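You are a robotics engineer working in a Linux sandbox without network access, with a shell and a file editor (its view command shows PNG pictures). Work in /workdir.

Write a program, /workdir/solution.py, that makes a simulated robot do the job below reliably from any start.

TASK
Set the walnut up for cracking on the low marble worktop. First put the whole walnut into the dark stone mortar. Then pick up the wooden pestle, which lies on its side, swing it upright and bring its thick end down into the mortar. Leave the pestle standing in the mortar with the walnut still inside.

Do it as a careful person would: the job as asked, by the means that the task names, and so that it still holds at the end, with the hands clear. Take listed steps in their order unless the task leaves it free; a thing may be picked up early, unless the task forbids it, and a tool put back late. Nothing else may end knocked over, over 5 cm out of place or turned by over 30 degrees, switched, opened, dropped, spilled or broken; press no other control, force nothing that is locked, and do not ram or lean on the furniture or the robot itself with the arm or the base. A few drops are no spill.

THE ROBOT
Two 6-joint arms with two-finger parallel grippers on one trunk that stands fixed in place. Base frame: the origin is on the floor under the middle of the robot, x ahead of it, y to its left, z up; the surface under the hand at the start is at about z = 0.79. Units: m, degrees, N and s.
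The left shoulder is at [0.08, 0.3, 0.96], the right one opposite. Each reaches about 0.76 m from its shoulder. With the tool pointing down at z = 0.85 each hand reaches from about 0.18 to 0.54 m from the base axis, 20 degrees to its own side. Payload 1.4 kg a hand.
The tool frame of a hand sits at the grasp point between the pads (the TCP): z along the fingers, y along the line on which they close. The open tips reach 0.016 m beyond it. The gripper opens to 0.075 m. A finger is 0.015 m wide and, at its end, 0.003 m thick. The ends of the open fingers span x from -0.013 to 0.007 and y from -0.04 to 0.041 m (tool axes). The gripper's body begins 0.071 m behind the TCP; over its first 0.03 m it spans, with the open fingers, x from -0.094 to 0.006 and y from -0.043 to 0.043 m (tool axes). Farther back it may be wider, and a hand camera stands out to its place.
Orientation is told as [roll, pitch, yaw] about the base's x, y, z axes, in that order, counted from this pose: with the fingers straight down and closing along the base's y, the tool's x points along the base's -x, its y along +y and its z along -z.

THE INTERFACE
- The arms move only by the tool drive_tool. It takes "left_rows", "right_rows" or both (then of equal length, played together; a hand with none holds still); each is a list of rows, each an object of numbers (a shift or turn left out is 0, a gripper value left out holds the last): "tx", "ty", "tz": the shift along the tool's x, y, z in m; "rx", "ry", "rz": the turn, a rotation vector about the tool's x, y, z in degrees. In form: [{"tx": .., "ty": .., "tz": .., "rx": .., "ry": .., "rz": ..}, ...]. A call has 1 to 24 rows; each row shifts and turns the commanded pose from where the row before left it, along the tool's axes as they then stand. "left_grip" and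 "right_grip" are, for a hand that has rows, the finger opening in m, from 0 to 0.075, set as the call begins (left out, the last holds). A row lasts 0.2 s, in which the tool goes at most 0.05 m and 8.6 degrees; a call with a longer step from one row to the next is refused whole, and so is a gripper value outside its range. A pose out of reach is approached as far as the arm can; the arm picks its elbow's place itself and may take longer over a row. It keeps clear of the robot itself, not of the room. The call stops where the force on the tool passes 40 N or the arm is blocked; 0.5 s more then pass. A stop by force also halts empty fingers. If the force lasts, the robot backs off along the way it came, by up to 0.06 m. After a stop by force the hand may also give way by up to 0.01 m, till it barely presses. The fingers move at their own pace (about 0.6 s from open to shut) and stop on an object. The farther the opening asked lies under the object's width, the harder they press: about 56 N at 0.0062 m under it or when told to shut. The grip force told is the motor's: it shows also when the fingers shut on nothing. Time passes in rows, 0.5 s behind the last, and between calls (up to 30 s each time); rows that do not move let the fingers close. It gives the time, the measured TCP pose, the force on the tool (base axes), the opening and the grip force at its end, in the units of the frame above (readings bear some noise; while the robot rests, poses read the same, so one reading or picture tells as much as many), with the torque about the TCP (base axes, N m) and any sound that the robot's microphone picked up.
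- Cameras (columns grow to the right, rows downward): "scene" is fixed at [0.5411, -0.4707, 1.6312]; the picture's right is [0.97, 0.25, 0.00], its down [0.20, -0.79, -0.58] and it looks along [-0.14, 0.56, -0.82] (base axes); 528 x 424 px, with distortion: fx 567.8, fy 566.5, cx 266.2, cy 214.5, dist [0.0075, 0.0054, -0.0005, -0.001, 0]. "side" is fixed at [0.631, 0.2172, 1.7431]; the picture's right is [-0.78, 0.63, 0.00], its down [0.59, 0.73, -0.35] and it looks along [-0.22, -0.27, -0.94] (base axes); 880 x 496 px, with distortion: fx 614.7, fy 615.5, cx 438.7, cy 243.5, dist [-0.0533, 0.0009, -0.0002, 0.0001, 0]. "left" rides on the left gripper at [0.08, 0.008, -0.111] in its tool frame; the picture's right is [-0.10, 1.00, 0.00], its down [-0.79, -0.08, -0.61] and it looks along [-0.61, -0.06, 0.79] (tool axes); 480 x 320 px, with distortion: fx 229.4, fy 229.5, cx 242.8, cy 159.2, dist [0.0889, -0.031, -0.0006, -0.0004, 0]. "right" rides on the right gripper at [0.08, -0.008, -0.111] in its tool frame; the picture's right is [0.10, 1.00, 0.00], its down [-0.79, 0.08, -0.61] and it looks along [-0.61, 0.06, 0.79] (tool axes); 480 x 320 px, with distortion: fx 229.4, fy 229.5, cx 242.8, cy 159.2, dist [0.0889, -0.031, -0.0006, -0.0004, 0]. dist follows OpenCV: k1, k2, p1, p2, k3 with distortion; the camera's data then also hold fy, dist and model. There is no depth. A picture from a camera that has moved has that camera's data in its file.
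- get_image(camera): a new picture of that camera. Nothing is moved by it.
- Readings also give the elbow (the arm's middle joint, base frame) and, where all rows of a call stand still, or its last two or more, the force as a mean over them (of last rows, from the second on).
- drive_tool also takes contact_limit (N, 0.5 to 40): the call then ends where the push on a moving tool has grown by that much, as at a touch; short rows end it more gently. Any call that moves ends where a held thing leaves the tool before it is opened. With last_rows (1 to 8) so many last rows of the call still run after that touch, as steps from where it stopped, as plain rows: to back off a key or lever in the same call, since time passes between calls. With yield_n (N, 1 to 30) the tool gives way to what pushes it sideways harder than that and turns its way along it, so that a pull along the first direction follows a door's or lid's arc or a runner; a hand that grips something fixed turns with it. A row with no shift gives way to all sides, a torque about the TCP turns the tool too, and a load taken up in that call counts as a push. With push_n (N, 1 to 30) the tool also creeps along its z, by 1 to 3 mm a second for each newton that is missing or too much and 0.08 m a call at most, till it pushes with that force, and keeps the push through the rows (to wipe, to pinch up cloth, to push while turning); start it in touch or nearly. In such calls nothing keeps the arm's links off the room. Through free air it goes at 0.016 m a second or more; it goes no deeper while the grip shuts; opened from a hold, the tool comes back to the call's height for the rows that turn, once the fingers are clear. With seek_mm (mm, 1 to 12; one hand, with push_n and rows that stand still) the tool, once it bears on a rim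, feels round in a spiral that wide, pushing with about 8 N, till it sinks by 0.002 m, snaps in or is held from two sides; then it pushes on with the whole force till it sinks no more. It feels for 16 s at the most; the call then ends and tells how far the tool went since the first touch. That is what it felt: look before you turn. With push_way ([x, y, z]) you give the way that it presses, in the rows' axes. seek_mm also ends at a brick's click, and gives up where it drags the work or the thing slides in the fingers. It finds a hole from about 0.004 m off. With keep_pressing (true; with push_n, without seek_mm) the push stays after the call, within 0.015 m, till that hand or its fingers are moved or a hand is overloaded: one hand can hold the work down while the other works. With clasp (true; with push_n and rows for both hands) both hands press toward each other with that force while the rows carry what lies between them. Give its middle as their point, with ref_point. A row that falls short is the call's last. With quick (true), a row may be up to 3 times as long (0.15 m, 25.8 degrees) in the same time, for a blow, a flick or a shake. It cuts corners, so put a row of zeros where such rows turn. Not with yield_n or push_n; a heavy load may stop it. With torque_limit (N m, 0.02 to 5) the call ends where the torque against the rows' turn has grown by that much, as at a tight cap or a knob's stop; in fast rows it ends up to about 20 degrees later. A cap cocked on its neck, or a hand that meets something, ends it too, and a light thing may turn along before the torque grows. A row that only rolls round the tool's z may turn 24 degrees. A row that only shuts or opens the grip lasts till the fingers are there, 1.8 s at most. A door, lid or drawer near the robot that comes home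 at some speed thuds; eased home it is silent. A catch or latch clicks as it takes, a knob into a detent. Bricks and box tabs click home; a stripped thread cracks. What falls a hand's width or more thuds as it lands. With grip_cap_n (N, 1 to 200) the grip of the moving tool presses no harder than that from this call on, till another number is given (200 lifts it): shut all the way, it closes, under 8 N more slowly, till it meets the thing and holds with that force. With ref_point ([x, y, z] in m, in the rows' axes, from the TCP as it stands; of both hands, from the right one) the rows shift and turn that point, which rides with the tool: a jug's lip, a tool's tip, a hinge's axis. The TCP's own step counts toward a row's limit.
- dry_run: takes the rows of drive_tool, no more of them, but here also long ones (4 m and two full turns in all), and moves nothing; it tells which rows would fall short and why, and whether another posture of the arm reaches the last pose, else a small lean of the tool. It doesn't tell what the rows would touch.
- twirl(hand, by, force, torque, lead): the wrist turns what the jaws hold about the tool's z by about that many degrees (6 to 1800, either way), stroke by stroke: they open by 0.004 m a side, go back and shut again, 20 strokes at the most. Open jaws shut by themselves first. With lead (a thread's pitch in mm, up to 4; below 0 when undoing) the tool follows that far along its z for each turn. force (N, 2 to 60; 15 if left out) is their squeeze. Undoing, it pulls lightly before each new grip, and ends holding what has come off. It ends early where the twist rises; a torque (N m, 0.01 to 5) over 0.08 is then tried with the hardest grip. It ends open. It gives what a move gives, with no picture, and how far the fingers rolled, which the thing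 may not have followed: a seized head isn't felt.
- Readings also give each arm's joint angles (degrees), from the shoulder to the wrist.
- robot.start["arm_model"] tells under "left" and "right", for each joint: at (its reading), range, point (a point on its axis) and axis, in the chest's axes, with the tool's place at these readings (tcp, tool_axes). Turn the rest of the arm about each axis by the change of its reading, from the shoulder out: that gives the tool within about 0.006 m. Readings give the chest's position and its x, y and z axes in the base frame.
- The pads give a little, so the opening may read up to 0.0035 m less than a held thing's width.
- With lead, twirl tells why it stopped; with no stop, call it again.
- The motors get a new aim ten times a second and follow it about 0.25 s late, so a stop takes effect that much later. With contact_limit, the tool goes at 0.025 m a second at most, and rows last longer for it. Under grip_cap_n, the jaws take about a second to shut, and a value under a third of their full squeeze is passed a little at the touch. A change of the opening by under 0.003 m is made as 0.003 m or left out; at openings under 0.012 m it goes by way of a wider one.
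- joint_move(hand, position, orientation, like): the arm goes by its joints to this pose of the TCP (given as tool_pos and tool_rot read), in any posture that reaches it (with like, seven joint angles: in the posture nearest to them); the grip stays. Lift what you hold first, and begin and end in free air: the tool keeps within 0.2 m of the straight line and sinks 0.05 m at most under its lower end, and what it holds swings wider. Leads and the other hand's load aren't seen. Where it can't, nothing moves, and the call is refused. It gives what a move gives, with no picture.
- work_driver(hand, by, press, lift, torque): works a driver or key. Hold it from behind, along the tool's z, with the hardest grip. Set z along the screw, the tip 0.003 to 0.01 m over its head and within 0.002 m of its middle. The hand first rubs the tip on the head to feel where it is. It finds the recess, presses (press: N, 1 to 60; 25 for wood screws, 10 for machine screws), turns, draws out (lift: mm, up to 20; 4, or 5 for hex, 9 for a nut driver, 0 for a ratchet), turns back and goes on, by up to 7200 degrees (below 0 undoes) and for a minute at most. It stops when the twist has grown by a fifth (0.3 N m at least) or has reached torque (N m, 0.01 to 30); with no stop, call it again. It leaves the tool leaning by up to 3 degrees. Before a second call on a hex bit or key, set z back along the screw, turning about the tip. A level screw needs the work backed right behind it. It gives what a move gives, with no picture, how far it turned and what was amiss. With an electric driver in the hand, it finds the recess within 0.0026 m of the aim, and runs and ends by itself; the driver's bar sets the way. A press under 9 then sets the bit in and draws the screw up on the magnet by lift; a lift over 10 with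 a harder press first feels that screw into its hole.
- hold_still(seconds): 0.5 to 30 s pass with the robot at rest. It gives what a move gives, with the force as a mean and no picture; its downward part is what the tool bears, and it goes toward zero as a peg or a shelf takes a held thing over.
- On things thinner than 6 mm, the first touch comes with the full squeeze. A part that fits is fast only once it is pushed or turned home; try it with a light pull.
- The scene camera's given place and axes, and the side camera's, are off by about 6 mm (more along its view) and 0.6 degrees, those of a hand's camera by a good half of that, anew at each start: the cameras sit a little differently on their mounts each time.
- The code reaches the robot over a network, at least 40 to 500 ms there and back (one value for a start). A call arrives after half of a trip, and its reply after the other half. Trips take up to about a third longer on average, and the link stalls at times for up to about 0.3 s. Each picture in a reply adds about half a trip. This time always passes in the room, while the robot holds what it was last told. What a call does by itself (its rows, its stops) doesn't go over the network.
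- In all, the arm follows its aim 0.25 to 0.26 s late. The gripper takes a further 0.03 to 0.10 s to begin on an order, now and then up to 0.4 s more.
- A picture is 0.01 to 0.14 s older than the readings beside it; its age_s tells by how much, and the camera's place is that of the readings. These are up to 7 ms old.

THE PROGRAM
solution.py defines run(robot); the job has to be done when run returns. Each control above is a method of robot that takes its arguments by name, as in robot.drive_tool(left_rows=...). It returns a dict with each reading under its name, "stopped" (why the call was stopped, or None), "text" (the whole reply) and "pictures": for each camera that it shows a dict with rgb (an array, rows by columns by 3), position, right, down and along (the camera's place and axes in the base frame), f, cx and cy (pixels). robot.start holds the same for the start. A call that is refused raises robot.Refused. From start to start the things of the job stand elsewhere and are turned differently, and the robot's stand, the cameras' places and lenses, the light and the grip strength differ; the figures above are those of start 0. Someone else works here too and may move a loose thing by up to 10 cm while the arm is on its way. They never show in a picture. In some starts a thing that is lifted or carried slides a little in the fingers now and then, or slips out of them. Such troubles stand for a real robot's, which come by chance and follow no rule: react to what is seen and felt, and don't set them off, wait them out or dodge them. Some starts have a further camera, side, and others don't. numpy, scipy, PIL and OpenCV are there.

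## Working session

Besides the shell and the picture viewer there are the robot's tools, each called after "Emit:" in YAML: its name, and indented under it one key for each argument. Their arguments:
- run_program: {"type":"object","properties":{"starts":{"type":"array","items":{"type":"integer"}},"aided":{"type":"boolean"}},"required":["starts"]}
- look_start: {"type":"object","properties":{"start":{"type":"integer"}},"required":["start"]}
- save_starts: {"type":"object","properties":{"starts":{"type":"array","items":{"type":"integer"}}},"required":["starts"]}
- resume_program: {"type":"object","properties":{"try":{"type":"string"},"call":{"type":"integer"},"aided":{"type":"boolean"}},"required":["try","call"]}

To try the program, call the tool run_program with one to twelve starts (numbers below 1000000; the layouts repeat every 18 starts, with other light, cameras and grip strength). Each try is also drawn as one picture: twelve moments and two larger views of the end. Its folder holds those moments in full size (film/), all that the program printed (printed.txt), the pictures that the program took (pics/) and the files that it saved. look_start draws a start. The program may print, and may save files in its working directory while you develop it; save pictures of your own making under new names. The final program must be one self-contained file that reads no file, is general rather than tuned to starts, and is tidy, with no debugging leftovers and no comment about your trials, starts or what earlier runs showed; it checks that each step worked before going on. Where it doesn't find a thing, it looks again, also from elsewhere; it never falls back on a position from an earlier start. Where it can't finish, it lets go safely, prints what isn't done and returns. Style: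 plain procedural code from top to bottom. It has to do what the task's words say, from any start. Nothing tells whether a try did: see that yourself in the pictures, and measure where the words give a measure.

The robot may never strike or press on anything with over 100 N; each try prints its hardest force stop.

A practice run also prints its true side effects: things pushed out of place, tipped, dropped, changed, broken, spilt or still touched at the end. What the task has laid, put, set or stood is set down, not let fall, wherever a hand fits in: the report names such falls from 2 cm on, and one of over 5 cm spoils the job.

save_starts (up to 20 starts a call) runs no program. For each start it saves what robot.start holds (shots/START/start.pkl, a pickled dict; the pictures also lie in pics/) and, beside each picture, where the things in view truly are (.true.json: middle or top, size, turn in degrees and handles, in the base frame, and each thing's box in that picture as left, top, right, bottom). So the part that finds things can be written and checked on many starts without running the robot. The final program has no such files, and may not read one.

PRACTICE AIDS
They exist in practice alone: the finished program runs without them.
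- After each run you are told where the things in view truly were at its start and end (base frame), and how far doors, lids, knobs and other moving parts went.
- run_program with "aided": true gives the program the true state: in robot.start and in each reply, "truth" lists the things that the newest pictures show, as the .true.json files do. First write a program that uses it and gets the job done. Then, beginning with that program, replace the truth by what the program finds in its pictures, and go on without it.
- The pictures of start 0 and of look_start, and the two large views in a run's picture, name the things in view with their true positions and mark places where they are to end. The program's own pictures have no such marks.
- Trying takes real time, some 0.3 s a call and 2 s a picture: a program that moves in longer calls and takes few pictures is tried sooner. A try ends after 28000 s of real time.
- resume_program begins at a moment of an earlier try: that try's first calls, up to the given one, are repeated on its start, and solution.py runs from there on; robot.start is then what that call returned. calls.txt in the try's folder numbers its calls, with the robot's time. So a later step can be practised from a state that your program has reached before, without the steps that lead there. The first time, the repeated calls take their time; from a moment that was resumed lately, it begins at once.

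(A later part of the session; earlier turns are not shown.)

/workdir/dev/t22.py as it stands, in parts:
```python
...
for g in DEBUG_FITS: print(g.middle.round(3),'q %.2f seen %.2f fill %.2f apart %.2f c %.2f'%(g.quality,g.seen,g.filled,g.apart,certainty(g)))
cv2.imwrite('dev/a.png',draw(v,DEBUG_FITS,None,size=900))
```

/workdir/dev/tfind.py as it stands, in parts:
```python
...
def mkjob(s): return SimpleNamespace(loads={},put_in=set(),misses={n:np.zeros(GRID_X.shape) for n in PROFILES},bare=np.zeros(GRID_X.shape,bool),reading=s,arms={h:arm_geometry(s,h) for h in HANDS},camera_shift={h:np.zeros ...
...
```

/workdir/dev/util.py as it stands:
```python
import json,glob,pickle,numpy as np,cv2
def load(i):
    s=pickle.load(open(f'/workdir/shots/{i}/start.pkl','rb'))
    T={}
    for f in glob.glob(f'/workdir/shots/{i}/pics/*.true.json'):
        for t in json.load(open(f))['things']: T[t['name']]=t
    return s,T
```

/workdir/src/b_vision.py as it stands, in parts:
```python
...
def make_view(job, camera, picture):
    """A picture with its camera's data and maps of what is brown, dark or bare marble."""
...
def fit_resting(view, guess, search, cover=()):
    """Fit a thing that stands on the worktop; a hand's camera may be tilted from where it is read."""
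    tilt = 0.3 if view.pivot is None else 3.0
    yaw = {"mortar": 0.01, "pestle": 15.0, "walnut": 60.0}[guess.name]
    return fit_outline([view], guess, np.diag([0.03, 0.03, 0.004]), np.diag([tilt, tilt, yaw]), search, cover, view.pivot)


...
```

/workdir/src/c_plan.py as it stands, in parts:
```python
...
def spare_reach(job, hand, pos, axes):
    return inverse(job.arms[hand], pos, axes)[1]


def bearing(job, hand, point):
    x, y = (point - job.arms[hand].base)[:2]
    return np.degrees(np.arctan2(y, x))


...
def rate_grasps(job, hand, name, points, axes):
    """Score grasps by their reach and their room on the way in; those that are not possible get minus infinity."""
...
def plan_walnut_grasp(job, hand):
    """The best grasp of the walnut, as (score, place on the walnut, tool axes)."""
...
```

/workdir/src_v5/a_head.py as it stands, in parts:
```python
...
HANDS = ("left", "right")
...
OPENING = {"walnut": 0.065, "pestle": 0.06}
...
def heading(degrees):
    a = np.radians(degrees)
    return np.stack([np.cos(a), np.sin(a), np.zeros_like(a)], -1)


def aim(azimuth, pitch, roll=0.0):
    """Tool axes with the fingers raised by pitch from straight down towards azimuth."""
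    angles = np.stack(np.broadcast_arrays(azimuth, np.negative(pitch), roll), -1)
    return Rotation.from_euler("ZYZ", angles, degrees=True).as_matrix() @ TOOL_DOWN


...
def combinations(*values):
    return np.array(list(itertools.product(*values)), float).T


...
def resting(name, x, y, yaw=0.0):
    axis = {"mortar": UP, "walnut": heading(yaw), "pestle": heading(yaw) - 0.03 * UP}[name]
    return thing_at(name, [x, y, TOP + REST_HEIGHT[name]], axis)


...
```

Emit:
run_program:
  starts: [522801,469288,365861,261642,522625,453434,907953,160252,172187]

```text
start 522801: the program ran to its end; ended at 147 s after 94 calls; force stops 0; side effects: none; picture: runs/021_start522801/film.png
truly, at the start (base frame, m): walnut middle [0.486, -0.223, 0.806], turned -131.0 degrees; stone mortar middle [0.463, -0.109, 0.848], turned 11.0 degrees; pestle middle [0.5, 0.1, 0.807], turned 0.0 degrees; curtain ring middle [0.282, -0.302, 0.7], slid to 0.0 (shut 0.0, open 0.478); curtain ring middle [0.282, 0.268, 0.7], slid to 0.0 (shut 0.0, open 0.08); curtain ring middle [0.282, -0.19, 0.7], slid to 0.0 (shut 0.0, open 0.399); curtain ring middle [0.282, -0.416, 0.7], slid to 0.0 (shut 0.0, open 0.558); pecorino piece middle [0.57, -0.5, 0.825], turned -82.0 degrees; dry bread crust middle [0.625, -0.44, 0.825], turned -98.0 degrees; wooden board middle [0.6, -0.47, 0.8], turned -90.0 degrees; curtain ring middle [0.282, 0.126, 0.7], slid to 0.0 (shut 0.0, open 0.159); dry bread crust middle [0.625, -0.5, 0.825], turned -95.0 degrees; curtain ring middle [0.282, 0.635, 0.87], slid to 0.0 (shut 0.0, open 0.08)
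truly, at the end (base frame, m): walnut middle [0.394, -0.064, 0.835], turned -102.0 degrees; stone mortar middle [0.408, -0.078, 0.848], turned 11.0 degrees; pestle middle [0.447, -0.096, 0.914], turned 107.0 degrees; pecorino piece middle [0.57, -0.44, 0.825], turned -96.0 degrees; curtain ring middle [0.282, -0.302, 0.7], slid to 0.0 (shut 0.0, open 0.478); curtain ring middle [0.282, 0.268, 0.7], slid to 0.0 (shut 0.0, open 0.08); pecorino piece middle [0.57, -0.5, 0.825], turned -82.0 degrees; dry bread crust middle [0.625, -0.44, 0.825], turned -98.0 degrees; curtain ring middle [0.282, -0.19, 0.7], slid to 0.0 (shut 0.0, open 0.399); wooden board middle [0.6, -0.47, 0.8], turned -90.0 degrees; curtain ring middle [0.282, -0.416, 0.7], slid to 0.0 (shut 0.0, open 0.558); dry bread crust middle [0.625, -0.5, 0.825], turned -95.0 degrees; curtain ring middle [0.282, 0.126, 0.7], slid to 0.0 (shut 0.0, open 0.159); curtain ring middle [0.282, -0.505, 0.7], slid to 0.0 (shut 0.0, open 0.638); curtain ring middle [0.282, 0.635, 0.87], slid to 0.0 (shut 0.0, open 0.08)
truly, parts that move: curtain ring slides from 0 (shut) to 478 (open) mm: 0 at the start, 0 to 0 on the way, 0 at the end; curtain ring slides from 0 (shut) to 80 (open) mm: 0 at the start, 0 to 0 on the way, 0 at the end; curtain ring slides from 0 (shut) to 399 (open) mm: 0 at the start, 0 to 0 on the way, 0 at the end; curtain ring slides from 0 (shut) to 558 (open) mm: 0 at the start, 0 to 0 on the way, 0 at the end; curtain ring slides from 0 (shut) to 159 (open) mm: 0 at the start, 0 to 0 on the way, 0 at the end; curtain ring slides from 0 (shut) to 638 (open) mm: 0 at the start, 0 to 0 on the way, 0 at the end; curtain ring slides from 0 (shut) to 718 (open) mm: 0 at the start, 0 to 0 on the way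, 0 at the end
Trying again: the mortar has been moved.
The walnut is in the mortar and the pestle stands in it.

start 469288: the program ran to its end; ended at 134 s after 88 calls; force stops 0; side effects: none; picture: runs/021_start469288/film.png
truly, at the start (base frame, m): walnut middle [0.517, -0.13, 0.806], turned 112.0 degrees; stone mortar middle [0.685, -0.109, 0.848], turned -86.0 degrees; pestle middle [0.6, 0.2, 0.807], turned 0.0 degrees; curtain ring middle [0.382, -0.316, 0.7], slid to 0.0 (shut 0.0, open 0.558); curtain ring middle [0.382, 0.368, 0.7], slid to 0.0 (shut 0.0, open 0.08); curtain ring middle [0.382, 0.226, 0.7], slid to 0.0 (shut 0.0, open 0.159); curtain ring middle [0.382, -0.202, 0.7], slid to 0.0 (shut 0.0, open 0.478); curtain ring middle [0.382, -0.405, 0.7], slid to 0.0 (shut 0.0, open 0.638); curtain ring middle [0.382, -0.494, 0.7], slid to 0.0 (shut 0.0, open 0.718); curtain ring middle [0.382, 0.105, 0.7], slid to 0.0 (shut 0.0, open 0.239); curtain ring middle [0.382, -0.09, 0.7], slid to 0.0 (shut 0.0, open 0.399); pecorino piece middle [0.67, -0.34, 0.825], turned -96.0 degrees; pecorino piece middle [0.67, -0.4, 0.825], turned -82.0 degrees; wooden board middle [0.7, -0.37, 0.8], turned -90.0 degrees; dry bread crust middle [0.725, -0.34, 0.825], turned -98.0 degrees; dry bread crust middle [0.725, -0.4, 0.825], turned -95.0 degrees
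truly, at the end (base frame, m): walnut middle [0.704, -0.112, 0.835], turned 88.0 degrees; stone mortar middle [0.685, -0.109, 0.848], turned -86.0 degrees; pestle middle [0.65, -0.131, 0.915], turned 142.0 degrees; curtain ring middle [0.382, -0.316, 0.7], slid to 0.0 (shut 0.0, open 0.558); curtain ring middle [0.382, -0.202, 0.7], slid to 0.0 (shut 0.0, open 0.478); curtain ring middle [0.382, 0.368, 0.7], slid to 0.0 (shut 0.0, open 0.08); curtain ring middle [0.382, 0.226, 0.7], slid to 0.0 (shut 0.0, open 0.159); curtain ring middle [0.382, -0.405, 0.7], slid to 0.0 (shut 0.0, open 0.638); pecorino piece middle [0.67, -0.34, 0.825], turned -96.0 degrees; pecorino piece middle [0.67, -0.4, 0.825], turned -82.0 degrees; curtain ring middle [0.382, -0.494, 0.7], slid to 0.0 (shut 0.0, open 0.718); curtain ring middle [0.382, -0.09, 0.7], slid to 0.0 (shut 0.0, open 0.399); wooden board middle [0.7, -0.37, 0.8], turned -90.0 degrees; dry bread crust middle [0.725, -0.34, 0.825], turned -98.0 degrees; dry bread crust middle [0.725, -0.4, 0.825], turned -95.0 degrees; curtain ring middle [0.382, -0.001, 0.7], slid to 0.0 (shut 0.0, open 0.319)
truly, parts that move: curtain ring slides from 0 (shut) to 558 (open) mm: 0 at the start, 0 to 0 on the way, 0 at the end; curtain ring slides from 0 (shut) to 80 (open) mm: 0 at the start, 0 to 0 on the way, 0 at the end; curtain ring slides from 0 (shut) to 159 (open) mm: 0 at the start, 0 to 0 on the way, 0 at the end; curtain ring slides from 0 (shut) to 478 (open) mm: 0 at the start, 0 to 0 on the way, 0 at the end; curtain ring slides from 0 (shut) to 638 (open) mm: 0 at the start, 0 to 0 on the way, 0 at the end; curtain ring slides from 0 (shut) to 718 (open) mm: 0 at the start, 0 to 0 on the way, 0 at the end; curtain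 ring slides from 0 (shut) to 239 (open) mm: 0 at the start, 0 to 0 on the way, 0 at the end; curtain ring slides from 0 (shut) to 399 (open) mm: 0 at the start, 0 to 0 on the way, 0 at the end
The walnut is in the mortar and the pestle stands in it.

start 365861: the program ran to its end; ended at 144 s after 91 calls; force stops 0; side effects: none; picture: runs/021_start365861/film.png
truly, at the start (base frame, m): walnut middle [0.644, -0.238, 0.806], turned -151.0 degrees; stone mortar middle [0.685, -0.032, 0.848], turned -156.0 degrees; pestle middle [0.6, 0.1, 0.807], turned 0.0 degrees; curtain ring middle [0.382, -0.302, 0.7], slid to 0.0 (shut 0.0, open 0.478); curtain ring middle [0.382, 0.268, 0.7], slid to 0.0 (shut 0.0, open 0.08); curtain ring middle [0.382, -0.19, 0.7], slid to 0.0 (shut 0.0, open 0.399); curtain ring middle [0.382, -0.416, 0.7], slid to 0.0 (shut 0.0, open 0.558); curtain ring middle [0.382, 0.126, 0.7], slid to 0.0 (shut 0.0, open 0.159); curtain ring middle [0.382, -0.101, 0.7], slid to 0.0 (shut 0.0, open 0.319); curtain ring middle [0.382, -0.505, 0.7], slid to 0.0 (shut 0.0, open 0.638); pecorino piece middle [0.67, -0.44, 0.825], turned -96.0 degrees; curtain ring middle [0.382, 0.635, 0.87], slid to 0.0 (shut 0.0, open 0.08); pecorino piece middle [0.67, -0.5, 0.825], turned -82.0 degrees; curtain ring middle [0.382, 0.005, 0.7], slid to 0.0 (shut 0.0, open 0.239); wooden board middle [0.7, -0.47, 0.8], turned -90.0 degrees; dry bread crust middle [0.725, -0.44, 0.825], turned -98.0 degrees
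truly, at the end (base frame, m): walnut middle [0.694, -0.015, 0.835], turned -131.0 degrees; stone mortar middle [0.685, -0.032, 0.848], turned -156.0 degrees; pestle middle [0.667, -0.07, 0.915], turned 162.0 degrees; curtain ring middle [0.382, -0.302, 0.7], slid to 0.0 (shut 0.0, open 0.478); curtain ring middle [0.382, 0.268, 0.7], slid to 0.0 (shut 0.0, open 0.08); curtain ring middle [0.382, -0.19, 0.7], slid to 0.0 (shut 0.0, open 0.399); curtain ring middle [0.382, -0.416, 0.7], slid to 0.0 (shut 0.0, open 0.558); curtain ring middle [0.382, 0.126, 0.7], slid to 0.0 (shut 0.0, open 0.159); curtain ring middle [0.382, -0.101, 0.7], slid to 0.0 (shut 0.0, open 0.319); pecorino piece middle [0.67, -0.44, 0.825], turned -96.0 degrees; pecorino piece middle [0.67, -0.5, 0.825], turned -82.0 degrees; curtain ring middle [0.382, 0.635, 0.87], slid to 0.0 (shut 0.0, open 0.08); dry bread crust middle [0.725, -0.44, 0.825], turned -98.0 degrees; wooden board middle [0.7, -0.47, 0.8], turned -90.0 degrees; curtain ring middle [0.382, 0.005, 0.7], slid to 0.0 (shut 0.0, open 0.239); dry bread crust middle [0.725, -0.5, 0.825], turned -95.0 degrees
truly, parts that move: curtain ring slides from 0 (shut) to 478 (open) mm: 0 at the start, 0 to 0 on the way, 0 at the end; curtain ring slides from 0 (shut) to 80 (open) mm: 0 at the start, 0 to 0 on the way, 0 at the end; curtain ring slides from 0 (shut) to 399 (open) mm: 0 at the start, 0 to 0 on the way, 0 at the end; curtain ring slides from 0 (shut) to 558 (open) mm: 0 at the start, 0 to 0 on the way, 0 at the end; curtain ring slides from 0 (shut) to 159 (open) mm: 0 at the start, 0 to 0 on the way, 0 at the end; curtain ring slides from 0 (shut) to 319 (open) mm: 0 at the start, 0 to 0 on the way, 0 at the end; curtain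 ring slides from 0 (shut) to 638 (open) mm: 0 at the start, 0 to 0 on the way, 0 at the end; curtain ring slides from 0 (shut) to 239 (open) mm: 0 at the start, 0 to 0 on the way, 0 at the end
The walnut is in the mortar and the pestle stands in it.

start 261642: the program ran to its end; ended at 142 s after 86 calls; force stops 0; side effects: none; picture: runs/021_start261642/film.png
truly, at the start (base frame, m): walnut middle [0.643, -0.239, 0.806], turned 93.0 degrees; stone mortar middle [0.7, -0.043, 0.848], turned 94.0 degrees; pestle middle [0.6, 0.1, 0.807], turned 0.0 degrees; curtain ring middle [0.382, -0.302, 0.7], slid to 0.0 (shut 0.0, open 0.478); curtain ring middle [0.382, 0.268, 0.7], slid to 0.0 (shut 0.0, open 0.08); curtain ring middle [0.382, -0.19, 0.7], slid to 0.0 (shut 0.0, open 0.399); curtain ring middle [0.382, -0.416, 0.7], slid to 0.0 (shut 0.0, open 0.558); curtain ring middle [0.382, 0.126, 0.7], slid to 0.0 (shut 0.0, open 0.159); curtain ring middle [0.382, -0.101, 0.7], slid to 0.0 (shut 0.0, open 0.319); curtain ring middle [0.382, -0.505, 0.7], slid to 0.0 (shut 0.0, open 0.638); pecorino piece middle [0.67, -0.44, 0.825], turned -96.0 degrees; pecorino piece middle [0.67, -0.5, 0.825], turned -82.0 degrees; wooden board middle [0.7, -0.47, 0.8], turned -90.0 degrees; dry bread crust middle [0.725, -0.44, 0.825], turned -98.0 degrees; dry bread crust middle [0.725, -0.5, 0.825], turned -95.0 degrees
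truly, at the end (base frame, m): walnut middle [0.684, -0.051, 0.836], turned 147.0 degrees; stone mortar middle [0.7, -0.043, 0.848], turned 94.0 degrees; pestle middle [0.729, -0.013, 0.915], turned 160.0 degrees; curtain ring middle [0.382, -0.19, 0.7], slid to 0.0 (shut 0.0, open 0.399); curtain ring middle [0.382, -0.101, 0.7], slid to 0.0 (shut 0.0, open 0.319); pecorino piece middle [0.67, -0.44, 0.825], turned -96.0 degrees; pecorino piece middle [0.67, -0.5, 0.825], turned -82.0 degrees; dry bread crust middle [0.725, -0.44, 0.825], turned -98.0 degrees; wooden board middle [0.7, -0.47, 0.8], turned -90.0 degrees; dry bread crust middle [0.725, -0.5, 0.825], turned -95.0 degrees
truly, parts that move: curtain ring slides from 0 (shut) to 478 (open) mm: 0 at the start, 0 to 0 on the way, 0 at the end; curtain ring slides from 0 (shut) to 80 (open) mm: 0 at the start, 0 to 0 on the way, 0 at the end; curtain ring slides from 0 (shut) to 399 (open) mm: 0 at the start, 0 to 0 on the way, 0 at the end; curtain ring slides from 0 (shut) to 558 (open) mm: 0 at the start, 0 to 0 on the way, 0 at the end; curtain ring slides from 0 (shut) to 159 (open) mm: 0 at the start, 0 to 0 on the way, 0 at the end; curtain ring slides from 0 (shut) to 319 (open) mm: 0 at the start, 0 to 0 on the way, 0 at the end; curtain ring slides from 0 (shut) to 638 (open) mm: 0 at the start, 0 to 0 on the way, 0 at the end; oven door turns from 0 (shut) to 88 (open) degrees: -0 at the start, -0 to -0 on the way, -0 at the end
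The walnut is in the mortar and the pestle stands in it.

start 522625: the program ran to its end; ended at 124 s after 87 calls; force stops 0; side effects: none; picture: runs/021_start522625/film.png
truly, at the start (base frame, m): walnut middle [0.402, -0.163, 0.806], turned -34.0 degrees; stone mortar middle [0.616, -0.156, 0.848], turned 157.0 degrees; pestle middle [0.55, 0.15, 0.807], turned 0.0 degrees; curtain ring middle [0.332, -0.252, 0.7], slid to 0.0 (shut 0.0, open 0.478); curtain ring middle [0.332, 0.176, 0.7], slid to 0.0 (shut 0.0, open 0.159); pecorino piece middle [0.62, -0.39, 0.825], turned -96.0 degrees; curtain ring middle [0.332, -0.14, 0.7], slid to 0.0 (shut 0.0, open 0.399); pecorino piece middle [0.62, -0.45, 0.825], turned -82.0 degrees; wooden board middle [0.65, -0.42, 0.8], turned -90.0 degrees; dry bread crust middle [0.675, -0.39, 0.825], turned -98.0 degrees; curtain ring middle [0.332, 0.055, 0.7], slid to 0.0 (shut 0.0, open 0.239); curtain ring middle [0.332, -0.051, 0.7], slid to 0.0 (shut 0.0, open 0.319); dry bread crust middle [0.675, -0.45, 0.825], turned -95.0 degrees
truly, at the end (base frame, m): walnut middle [0.635, -0.156, 0.836], turned -56.0 degrees; stone mortar middle [0.616, -0.156, 0.848], turned 157.0 degrees; pestle middle [0.576, -0.17, 0.915], turned 140.0 degrees; pecorino piece middle [0.62, -0.39, 0.825], turned -96.0 degrees; pecorino piece middle [0.62, -0.45, 0.825], turned -82.0 degrees; dry bread crust middle [0.675, -0.39, 0.825], turned -98.0 degrees; wooden board middle [0.65, -0.42, 0.8], turned -90.0 degrees; dry bread crust middle [0.675, -0.45, 0.825], turned -95.0 degrees
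truly, parts that move: curtain ring slides from 0 (shut) to 478 (open) mm: 0 at the start, 0 to 0 on the way, 0 at the end; curtain ring slides from 0 (shut) to 159 (open) mm: 0 at the start, 0 to 0 on the way, 0 at the end; curtain ring slides from 0 (shut) to 399 (open) mm: 0 at the start, 0 to 0 on the way, 0 at the end; curtain ring slides from 0 (shut) to 239 (open) mm: 0 at the start, 0 to 0 on the way, 0 at the end; curtain ring slides from 0 (shut) to 319 (open) mm: 0 at the start, 0 to 0 on the way, 0 at the end; curtain ring slides from 0 (shut) to 80 (open) mm: 0 at the start, 0 to 0 on the way, 0 at the end
The walnut is in the mortar and the pestle stands in it.

start 453434: the program ran to its end; ended at 133 s after 87 calls; force stops 0; side effects: none; picture: runs/021_start453434/film.png
truly, at the start (base frame, m): walnut middle [0.464, -0.089, 0.806], turned -96.0 degrees; stone mortar middle [0.691, -0.006, 0.848], turned -163.0 degrees; pestle middle [0.6, 0.15, 0.807], turned 0.0 degrees; curtain ring middle [0.382, 0.318, 0.7], slid to 0.0 (shut 0.0, open 0.08); curtain ring middle [0.382, -0.252, 0.7], slid to 0.0 (shut 0.0, open 0.478); curtain ring middle [0.382, -0.366, 0.7], slid to 0.0 (shut 0.0, open 0.558); curtain ring middle [0.382, 0.176, 0.7], slid to 0.0 (shut 0.0, open 0.159); curtain ring middle [0.382, -0.455, 0.7], slid to 0.0 (shut 0.0, open 0.638); curtain ring middle [0.382, -0.14, 0.7], slid to 0.0 (shut 0.0, open 0.399); pecorino piece middle [0.67, -0.39, 0.825], turned -96.0 degrees; curtain ring middle [0.382, -0.544, 0.7], slid to 0.0 (shut 0.0, open 0.718); curtain ring middle [0.382, 0.055, 0.7], slid to 0.0 (shut 0.0, open 0.239); curtain ring middle [0.382, -0.051, 0.7], slid to 0.0 (shut 0.0,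 open 0.319); pecorino piece middle [0.67, -0.45, 0.825], turned -82.0 degrees; wooden board middle [0.7, -0.42, 0.8], turned -90.0 degrees; dry bread crust middle [0.725, -0.39, 0.825], turned -98.0 degrees
truly, at the end (base frame, m): walnut middle [0.7, 0.011, 0.837], turned -119.0 degrees; stone mortar middle [0.691, -0.006, 0.848], turned -163.0 degrees; pestle middle [0.683, -0.047, 0.915], turned -177.0 degrees; curtain ring middle [0.382, -0.14, 0.7], slid to 0.0 (shut 0.0, open 0.399); pecorino piece middle [0.67, -0.39, 0.825], turned -96.0 degrees; pecorino piece middle [0.67, -0.45, 0.825], turned -82.0 degrees; wooden board middle [0.7, -0.42, 0.8], turned -90.0 degrees; curtain ring middle [0.382, -0.051, 0.7], slid to 0.0 (shut 0.0, open 0.319); dry bread crust middle [0.725, -0.39, 0.825], turned -98.0 degrees; dry bread crust middle [0.725, -0.45, 0.825], turned -95.0 degrees
truly, parts that move: curtain ring slides from 0 (shut) to 80 (open) mm: 0 at the start, 0 to 0 on the way, 0 at the end; curtain ring slides from 0 (shut) to 478 (open) mm: 0 at the start, 0 to 0 on the way, 0 at the end; curtain ring slides from 0 (shut) to 558 (open) mm: 0 at the start, 0 to 0 on the way, 0 at the end; curtain ring slides from 0 (shut) to 159 (open) mm: 0 at the start, 0 to 0 on the way, 0 at the end; curtain ring slides from 0 (shut) to 638 (open) mm: 0 at the start, 0 to 0 on the way, 0 at the end; curtain ring slides from 0 (shut) to 399 (open) mm: 0 at the start, 0 to 0 on the way, 0 at the end; curtain ring slides from 0 (shut) to 718 (open) mm: 0 at the start, 0 to 0 on the way, 0 at the end; curtain ring slides from 0 (shut) to 239 (open) mm: 0 at the start, 0 to 0 on the way, 0 at the end
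The walnut is in the mortar and the pestle stands in it.

start 907953: the program ran to its end; ended at 138 s after 89 calls; force stops 0; side effects: none; picture: runs/021_start907953/film.png
truly, at the start (base frame, m): walnut middle [0.512, -0.122, 0.806], turned -107.0 degrees; stone mortar middle [0.615, 0.023, 0.848], turned 78.0 degrees; pestle middle [0.55, 0.2, 0.807], turned 0.0 degrees; curtain ring middle [0.332, -0.316, 0.7], slid to 0.0 (shut 0.0, open 0.558); curtain ring middle [0.332, 0.226, 0.7], slid to 0.0 (shut 0.0, open 0.159); curtain ring middle [0.332, -0.202, 0.7], slid to 0.0 (shut 0.0, open 0.478); pecorino piece middle [0.62, -0.34, 0.825], turned -96.0 degrees; pecorino piece middle [0.62, -0.4, 0.825], turned -82.0 degrees; wooden board middle [0.65, -0.37, 0.8], turned -90.0 degrees; curtain ring middle [0.332, 0.105, 0.7], slid to 0.0 (shut 0.0, open 0.239); dry bread crust middle [0.675, -0.34, 0.825], turned -98.0 degrees; curtain ring middle [0.332, -0.09, 0.7], slid to 0.0 (shut 0.0, open 0.399); dry bread crust middle [0.675, -0.4, 0.825], turned -95.0 degrees; bowl middle [0.665, -0.65, 0.821], turned 103.0 degrees
truly, at the end (base frame, m): walnut middle [0.619, 0.041, 0.835], turned -117.0 degrees; stone mortar middle [0.615, 0.023, 0.848], turned 78.0 degrees; pestle middle [0.609, -0.019, 0.915], turned 140.0 degrees; pecorino piece middle [0.62, -0.34, 0.825], turned -96.0 degrees; curtain ring middle [0.332, -0.316, 0.7], slid to 0.0 (shut 0.0, open 0.558); pecorino piece middle [0.62, -0.4, 0.825], turned -82.0 degrees; wooden board middle [0.65, -0.37, 0.8], turned -90.0 degrees; dry bread crust middle [0.675, -0.34, 0.825], turned -98.0 degrees; dry bread crust middle [0.675, -0.4, 0.825], turned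 -95.0 degrees; bowl middle [0.665, -0.65, 0.821], turned 103.0 degrees
truly, parts that move: curtain ring slides from 0 (shut) to 558 (open) mm: 0 at the start, 0 to 0 on the way, 0 at the end; curtain ring slides from 0 (shut) to 159 (open) mm: 0 at the start, 0 to 0 on the way, 0 at the end; curtain ring slides from 0 (shut) to 478 (open) mm: 0 at the start, 0 to 0 on the way, 0 at the end; curtain ring slides from 0 (shut) to 239 (open) mm: 0 at the start, 0 to 0 on the way, 0 at the end; curtain ring slides from 0 (shut) to 399 (open) mm: 0 at the start, 0 to 0 on the way, 0 at the end; curtain ring slides from 0 (shut) to 319 (open) mm: 0 at the start, 0 to 0 on the way, 0 at the end; oven door turns from 0 (shut) to 88 (open) degrees: -0 at the start, -0 to -0 on the way, -0 at the end
The walnut is in the mortar and the pestle stands in it.

start 160252: the program ran to its end; ended at 106 s after 70 calls; force stops 0; side effects: none; picture: runs/021_start160252/film.png
truly, at the start (base frame, m): walnut middle [0.38, -0.23, 0.806], turned 82.0 degrees; stone mortar middle [0.548, -0.171, 0.848], turned -67.0 degrees; pestle middle [0.5, 0.15, 0.807], turned 0.0 degrees; pecorino piece middle [0.57, -0.39, 0.825], turned -96.0 degrees; pecorino piece middle [0.57, -0.45, 0.825], turned -82.0 degrees; wooden board middle [0.6, -0.42, 0.8], turned -90.0 degrees; dry bread crust middle [0.625, -0.39, 0.825], turned -98.0 degrees; dry bread crust middle [0.625, -0.45, 0.825], turned -95.0 degrees
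truly, at the end (base frame, m): walnut middle [0.528, -0.172, 0.836], turned 97.0 degrees; stone mortar middle [0.548, -0.171, 0.848], turned -67.0 degrees; pestle middle [0.591, -0.167, 0.914], turned 93.0 degrees; pecorino piece middle [0.57, -0.39, 0.825], turned -96.0 degrees; pecorino piece middle [0.57, -0.45, 0.825], turned -82.0 degrees; dry bread crust middle [0.625, -0.39, 0.825], turned -98.0 degrees; wooden board middle [0.6, -0.42, 0.8], turned -90.0 degrees; dry bread crust middle [0.625, -0.45, 0.825], turned -95.0 degrees
truly, parts that move: curtain ring slides from 0 (shut) to 399 (open) mm: 0 at the start, 0 to 0 on the way, 0 at the end; curtain ring slides from 0 (shut) to 319 (open) mm: 0 at the start, 0 to 0 on the way, 0 at the end; curtain ring slides from 0 (shut) to 239 (open) mm: 0 at the start, 0 to 0 on the way, 0 at the end; oven door turns from 0 (shut) to 88 (open) degrees: -0 at the start, -0 to -0 on the way, -0 at the end; drum grater drum turns from 0 (shut) to 360 (open) degrees: 0 at the start, 0 to 0 on the way, 0 at the end
The walnut is in the mortar and the pestle stands in it.

start 172187: the program ran to its end; ended at 134 s after 64 calls; force stops 0; side effects: none; picture: runs/021_start172187/film.png
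truly, at the start (base frame, m): walnut middle [0.595, -0.103, 0.806], turned 146.0 degrees; stone mortar middle [0.471, -0.015, 0.848], turned -74.0 degrees; pestle middle [0.55, 0.2, 0.807], turned 0.0 degrees; curtain ring middle [0.332, 0.226, 0.7], slid to 0.0 (shut 0.0, open 0.159); pecorino piece middle [0.62, -0.34, 0.825], turned -96.0 degrees; pecorino piece middle [0.62, -0.4, 0.825], turned -82.0 degrees; wooden board middle [0.65, -0.37, 0.8], turned -90.0 degrees; curtain ring middle [0.332, 0.105, 0.7], slid to 0.0 (shut 0.0, open 0.239); dry bread crust middle [0.675, -0.34, 0.825], turned -98.0 degrees; dry bread crust middle [0.675, -0.4, 0.825], turned -95.0 degrees; bowl middle [0.665, -0.65, 0.821], turned 103.0 degrees
truly, at the end (base frame, m): walnut middle [0.595, -0.103, 0.806], turned 146.0 degrees; stone mortar middle [0.527, -0.11, 0.848], turned -95.0 degrees; pestle middle [0.55, 0.2, 0.807], turned 0.0 degrees; pecorino piece middle [0.62, -0.34, 0.825], turned -96.0 degrees; pecorino piece middle [0.62, -0.4, 0.825], turned -82.0 degrees; wooden board middle [0.65, -0.37, 0.8], turned -90.0 degrees; dry bread crust middle [0.675, -0.34, 0.825], turned -98.0 degrees; dry bread crust middle [0.675, -0.4, 0.825], turned -95.0 degrees; bowl middle [0.665, -0.65, 0.821], turned 103.0 degrees
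truly, parts that move: curtain ring slides from 0 (shut) to 159 (open) mm: 0 at the start, 0 to 0 on the way, 0 at the end; curtain ring slides from 0 (shut) to 239 (open) mm: 0 at the start, 0 to 0 on the way, 0 at the end
Trying again: the mortar has been moved.
Trying again: the left hand cannot get at the walnut.
Trying again: the left hand cannot get at the walnut.
Trying again: the left hand cannot get at the walnut.
Trying again: the left hand cannot get at the walnut.
Trying again: the left hand cannot get at the walnut.
Trying again: the left hand cannot get at the walnut.
Trying again: the left hand cannot get at the walnut.
Trying again: the left hand cannot get at the walnut.
Trying again: the left hand cannot get at the walnut.
Trying again: the left hand cannot get at the walnut.
Trying again: the left hand cannot get at the walnut.
Not done: the walnut has not been seen in the mortar, and the pestle has not been stood beside it.
```

View /workdir/runs/020_start600646/film.png

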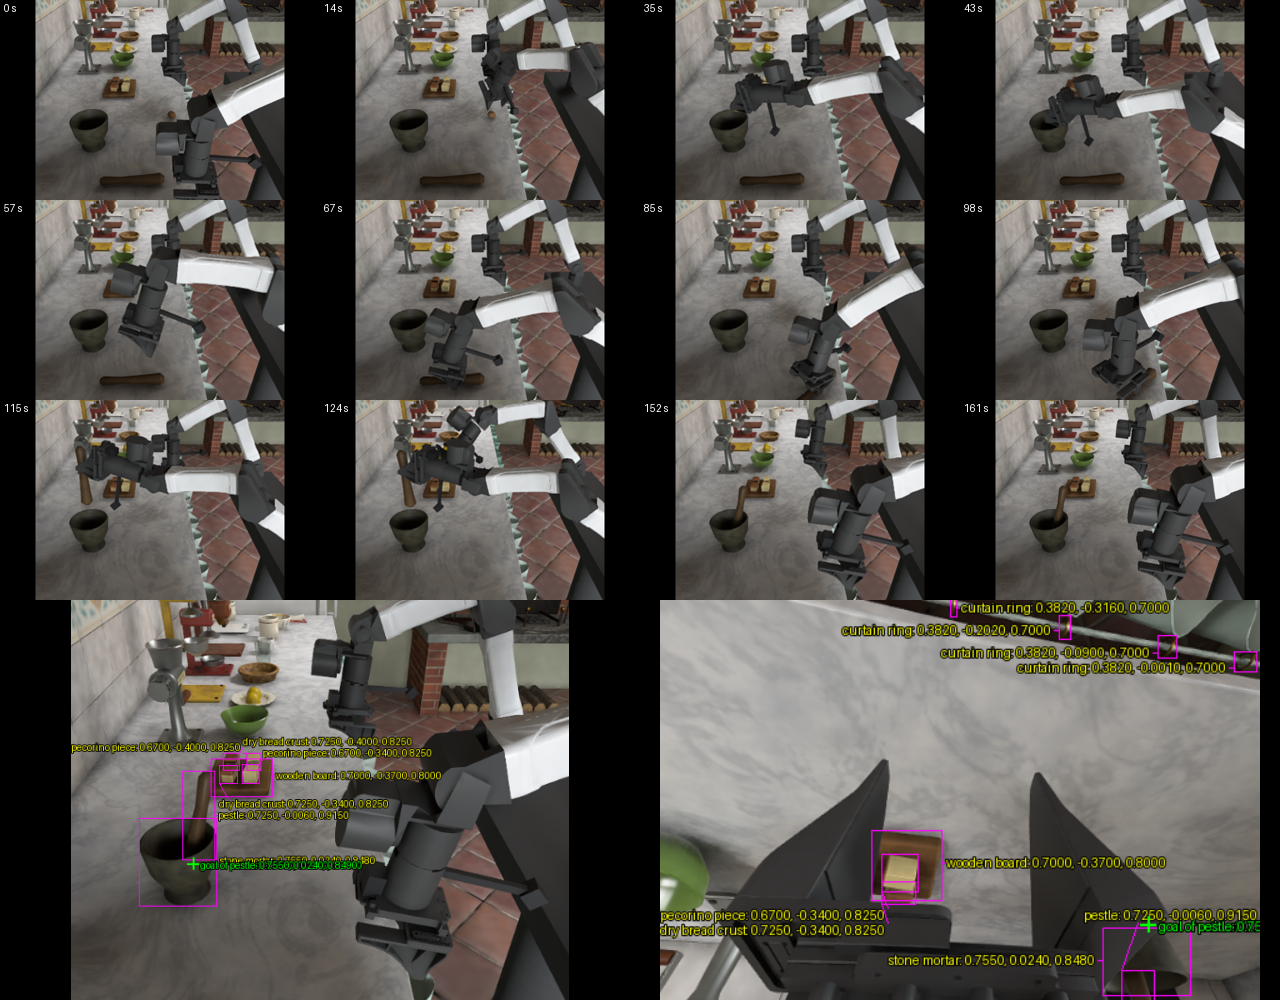

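View /workdir/runs/021_start172187/film.png

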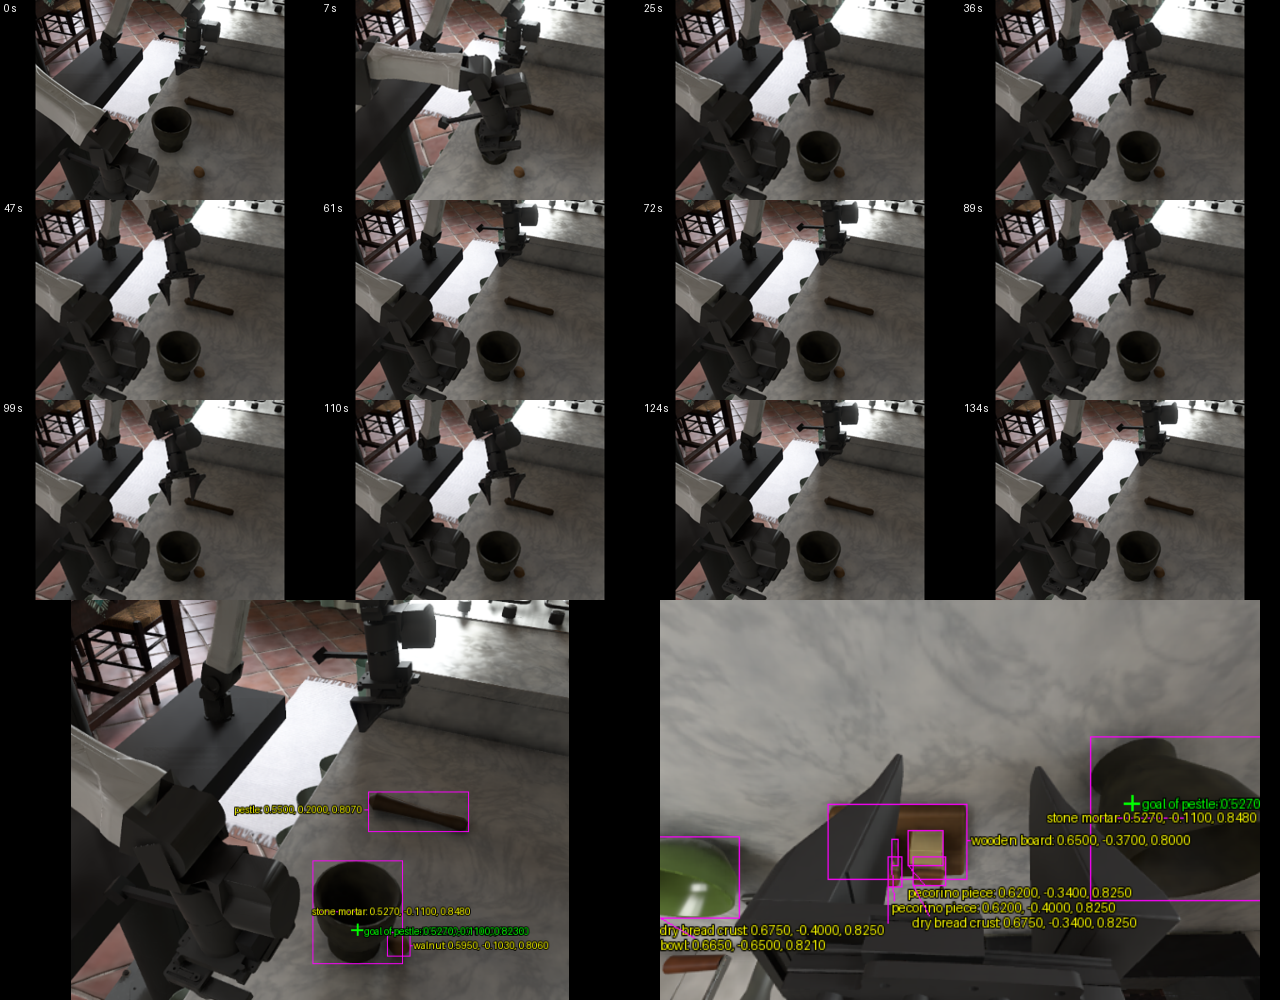

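```bash
cd /workdir; ls runs/021_start172187 runs/021_start172187/pics | head -80; head -30 runs/021_start172187/calls.txt | cut -c1-220; head -24 runs/021_start522801/calls.txt | cut -c1-200
```

```text
runs/021_start172187:
calls.txt
film
film.png
pics
printed.txt
solution.py

runs/021_start172187/pics:
000_left.json
000_left.png
000_right.json
000_right.png
000_scene.json
000_scene.png
000_side.json
000_side.png
001_scene.json
001_scene.png
002_side.json
002_side.png
005_right.json
005_right.png
008_scene.json
008_scene.png
009_side.json
009_side.png
011_scene.json
011_scene.png
012_side.json
012_side.png
015_left.json
015_left.png
017_scene.json
017_scene.png
018_side.json
018_side.png
021_left.json
021_left.png
023_scene.json
023_scene.png
024_side.json
024_side.png
027_left.json
027_left.png
029_scene.json
029_scene.png
030_side.json
030_side.png
033_left.json
033_left.png
035_scene.json
035_scene.png
036_side.json
036_side.png
039_left.json
039_left.png
041_scene.json
041_scene.png
042_side.json
042_side.png
045_left.json
045_left.png
047_scene.json
047_scene.png
048_side.json
048_side.png
051_left.json
051_left.png
053_scene.json
053_scene.png
054_side.json
054_side.png
057_left.json
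057_left.png
059_scene.json
059_scene.png
060_side.json
060_side.png
063_left.json
1 0.6 s get_image
2 0.9 s get_image
3 7.5 s drive_tool
4 7.7 s get_image
5 9.7 s drive_tool
6 11.7 s drive_tool
7 11.9 s get_image
8 12.3 s get_image
9 16.7 s drive_tool
10 16.9 s get_image
11 17.3 s get_image
12 24.7 s drive_tool
13 24.9 s get_image
14 28.0 s drive_tool
15 28.2 s get_image
16 28.6 s get_image
17 35.9 s drive_tool
18 36.1 s get_image
19 39.2 s drive_tool
20 39.5 s get_image
21 39.9 s get_image
22 47.1 s drive_tool
23 47.4 s get_image
24 50.5 s drive_tool
25 50.7 s get_image
26 51.1 s get_image
27 57.9 s drive_tool
28 58.1 s get_image
29 61.2 s drive_tool
30 61.4 s get_image
1 0.5 s get_image
2 0.7 s get_image
3 6.4 s drive_tool
4 6.5 s get_image
5 8.3 s drive_tool
6 12.6 s drive_tool
7 12.7 s get_image
8 12.8 s get_image
9 17.2 s drive_tool
10 17.3 s get_image
11 17.5 s get_image
12 22.7 s drive_tool
13 22.8 s get_image
14 24.4 s drive_tool
15 26.5 s drive_tool
16 26.6 s get_image
17 26.7 s get_image
18 27.1 s get_image
19 28.6 s drive_tool
20 28.7 s get_image
21 30.0 s drive_tool
22 30.1 s get_image
23 33.2 s drive_tool
24 34.9 s drive_tool
```

```bash
cd /workdir; python3 - <<'E'
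import cv2,numpy as np,glob,os
d='runs/021_start172187/pics/'
ims=[]
for n in ('001_scene','008_scene','011_scene','005_right','002_side','009_side','012_side','015_left'):
    im=cv2.imread(d+n+'.png'); im=(255*(im/255)**.6).astype(np.uint8)
    s=480/im.shape[1]; im=cv2.resize(im,None,fx=s,fy=s,interpolation=cv2.INTER_AREA); c=np.zeros((386,480,3),np.uint8); c[:im.shape[0],:im.shape[1]]=im[:386]
    cv2.putText(c,n,(3,14),0,.5,(0,255,255)); ims.append(c)
cv2.imwrite('dev/a.png',np.vstack([np.hstack(ims[:4]),np.hstack(ims[4:])]))
E
ls runs/021_start172187/film; cat runs/021_start172187/pics/005_right.json | head -c 900
```

```text
00_0s.png
01_7s.png
02_25s.png
03_36s.png
04_47s.png
05_61s.png
06_72s.png
07_89s.png
08_99s.png
09_110s.png
10_124s.png
11_134s.png
{"position": [0.4128, -0.1815, 1.0216], "right": [-0.4288, 0.9027, -0.0335], "down": [0.4663, 0.2529, 0.8477], "along": [0.7738, 0.3479, -0.5294], "f": 229.4, "cx": 242.8, "cy": 159.2, "fy": 229.5, "dist": [0.0889, -0.031, -0.0006, -0.0004, 0], "model": "radial", "age_s": 0.029}
```

View /workdir/dev/a.png

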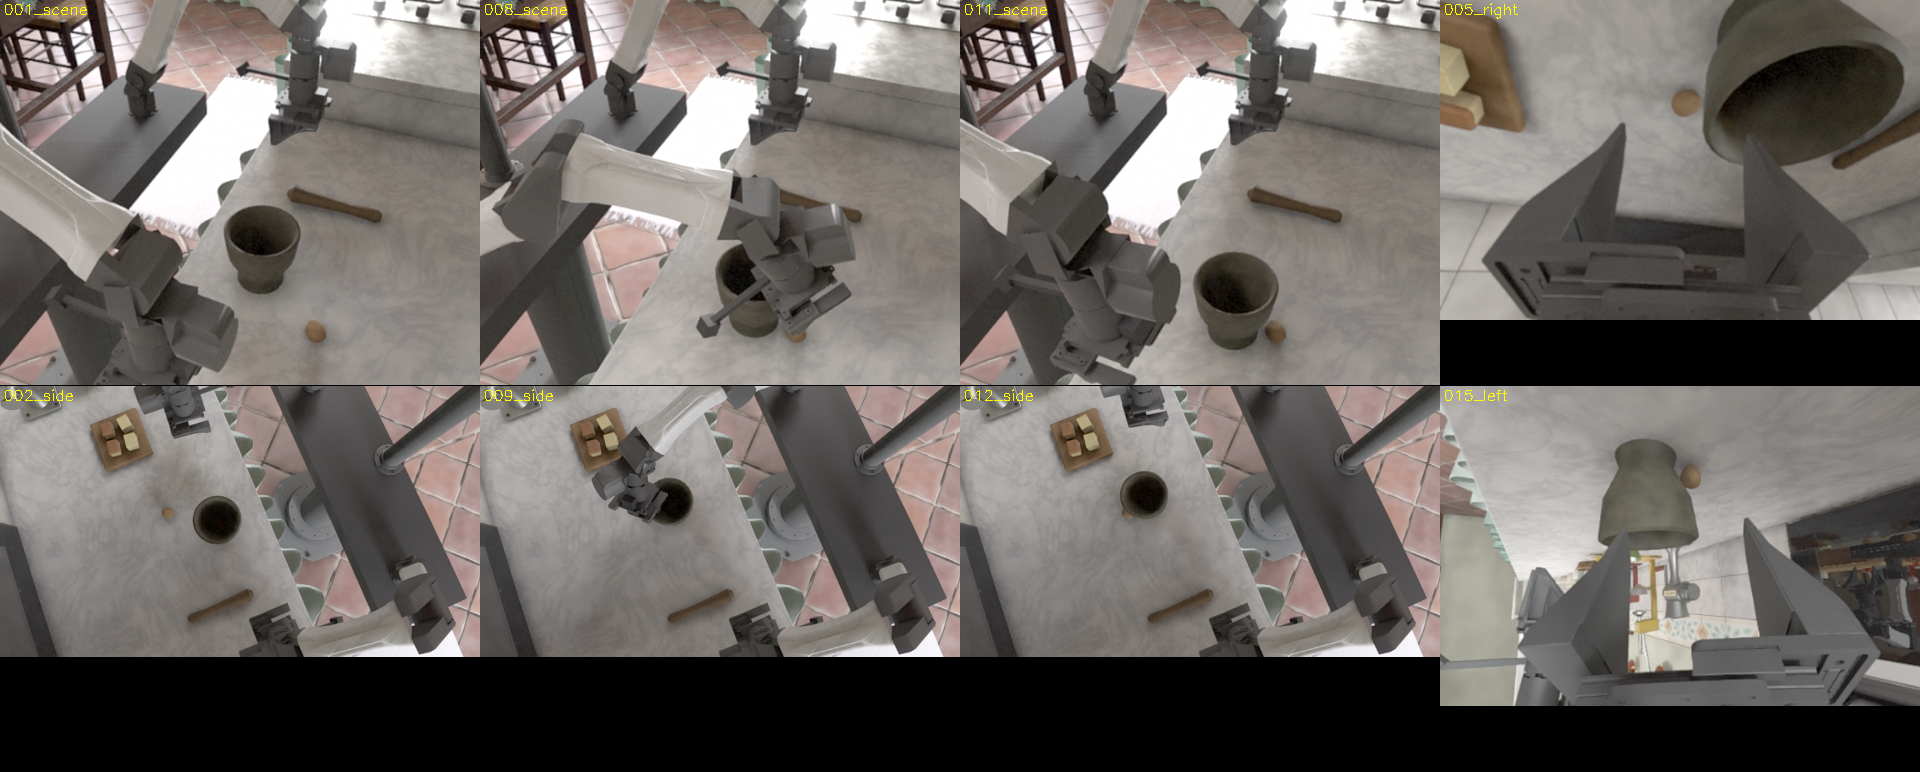

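```bash
cd /workdir; cat > dev/t29.py <<'E'
import sys,json; sys.path.insert(0,'dev')
from tfind import *
s,T=load(0); job=mkjob(s)
def pic(run,n):
    p=json.load(open('runs/%s/pics/%s.json'%(run,n))) ; p['rgb']=cv2.imread('runs/%s/pics/%s.png'%(run,n))[...,::-1]; return p
for run,names in (('021_start172187',('002_side','009_side','012_side','001_scene','008_scene','011_scene','005_right')),('021_start522801',('002_side','009_side','012_side','005_right','005_left'))):
  for n in names:
    try: p=pic(run,n)
    except FileNotFoundError: continue
    cam=n[4:]; v=make_view(job,'scene',p); v.free[:]=1
    if cam in HANDS: v.pivot=v.position; v.dark=np.clip((.67-v.light)/.2,0,1)*(1-v.brown)
    best=max((fit_resting(v,resting('mortar',x,y),.015) for x in np.arange(.40,.55,.025) for y in np.arange(-.13,.0,.025)),key=lambda f:f.quality)
    print(run,n,best.middle.round(3),round(best.quality,2))
E
python3 dev/t29.py; python3 - <<'E'
import pickle; s=pickle.load(open('/workdir/shots/0/start.pkl','rb')); print(s['arm_model']['right']['range'])
E
```

```text
021_start172187 002_side [ 0.474 -0.022  0.852] 1.0
021_start172187 009_side [ 0.524 -0.096  0.849] 0.8
021_start172187 012_side [ 0.531 -0.117  0.852] 0.99
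021_start172187 001_scene [ 0.465 -0.011  0.85 ] 0.99
021_start172187 008_scene [ 0.516 -0.084  0.849] 0.56
021_start172187 011_scene [ 0.522 -0.107  0.85 ] 0.99
021_start172187 005_right [ 0.499 -0.062  0.85 ] 0.82
021_start522801 002_side [ 0.464 -0.106  0.85 ] 0.88
021_start522801 005_right [ 0.464 -0.108  0.844] 0.67
[[-148.0, 173.0], [-88.0, 118.0], [0.0, 0.0], [2.0, 175.0], [-88.0, 88.0], [2.0, 178.0], [-118.0, 118.0]]
```

```bash
cd /workdir; cat > dev/t30.py <<'E'
import sys; sys.path.insert(0,'dev')
from tfind import *
exec(open('src/c_plan.py').read())
from multiprocessing import Pool
s,T=load(0); job=mkjob(s)
def wide(job,hand):
    walnut=job.things['walnut']
    swing,pitch,roll=combinations(range(-135,136,15),range(0,76,7),range(-105,106,15))
    axes=aim(bearing(job,hand,walnut.middle)+swing,pitch,roll)
    axes=axes[(np.abs(axes[:,2,1])<0.3)&(axes[:,2,0]<0.3)]
    axes=axes[spare_reach(job,hand,walnut.middle,axes)>3]
    if not len(axes): return -np.inf
    return rate_grasps(job,hand,'walnut',walnut.middle,axes).max()
def one(m):
    job.things={'mortar':resting('mortar',*m)}; out=[]
    for mode in (0,1,2):
        OPENING['walnut']=.065 if mode<2 else .046; row=[]
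        for a in range(0,360,30):
            ok=None
            for r in (.16,.145,.13,.115,.1,.09,.08,.07,.06):
                job.things['walnut']=resting('walnut',*(np.r_[m]+r*heading(float(a))[:2]))
                if max((plan_walnut_grasp(job,h)[0] if mode==0 else wide(job,h)) for h in HANDS)>-np.inf: ok=r
                else: break
            row.append('%3d'%(ok*1e3) if ok else ' --')
        out.append('%s mode %d: %s'%(m,mode,' '.join(row)))
    return '\n'.join(out)
if __name__=='__main__':
    print('                      ',' '.join('%3d'%a for a in range(0,360,30)))
    for r in Pool(2).map(one,[(.44,-.05),(.52,-.11),(.62,-.05),(.71,-.05)]): print(r)
E
time python3 dev/t30.py
```

```text
                         0  30  60  90 120 150 180 210 240 270 300 330
(0.44, -0.05) mode 0: 130 100  60  60  60  60  60  60  60  60  60  80
(0.44, -0.05) mode 1:  80  70  60  60  60  60  60  60  60  60  60  70
(0.44, -0.05) mode 2:  80  80  60  60  60  60  60  60  60  60  60  70
(0.52, -0.11) mode 0: 145 130 100  60  60  60  60  60  60  60  80 130
(0.52, -0.11) mode 1: 145 130  60  60  60  60  60  60  60  60  60  80
(0.52, -0.11) mode 2: 130 115  60  60  60  60  60  60  60  60  60  80
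(0.62, -0.05) mode 0:  --  -- 130  70  60  60  60  60  60  60 130  --
(0.62, -0.05) mode 1:  --  -- 115  60  60  60  60  60  60  60 115  --
(0.62, -0.05) mode 2:  --  -- 100  60  60  60  60  60  60  60 100  --
(0.71, -0.05) mode 0:  --  --  -- 130  70  60  60  60  60 115  --  --
(0.71, -0.05) mode 1:  --  --  -- 145  70  60  60  60  60  90  --  --
(0.71, -0.05) mode 2:  --  --  -- 145  70  60  60  60  60  90  --  --
real	1m1.387s
user	1m50.086s
sys	0m5.284s
```

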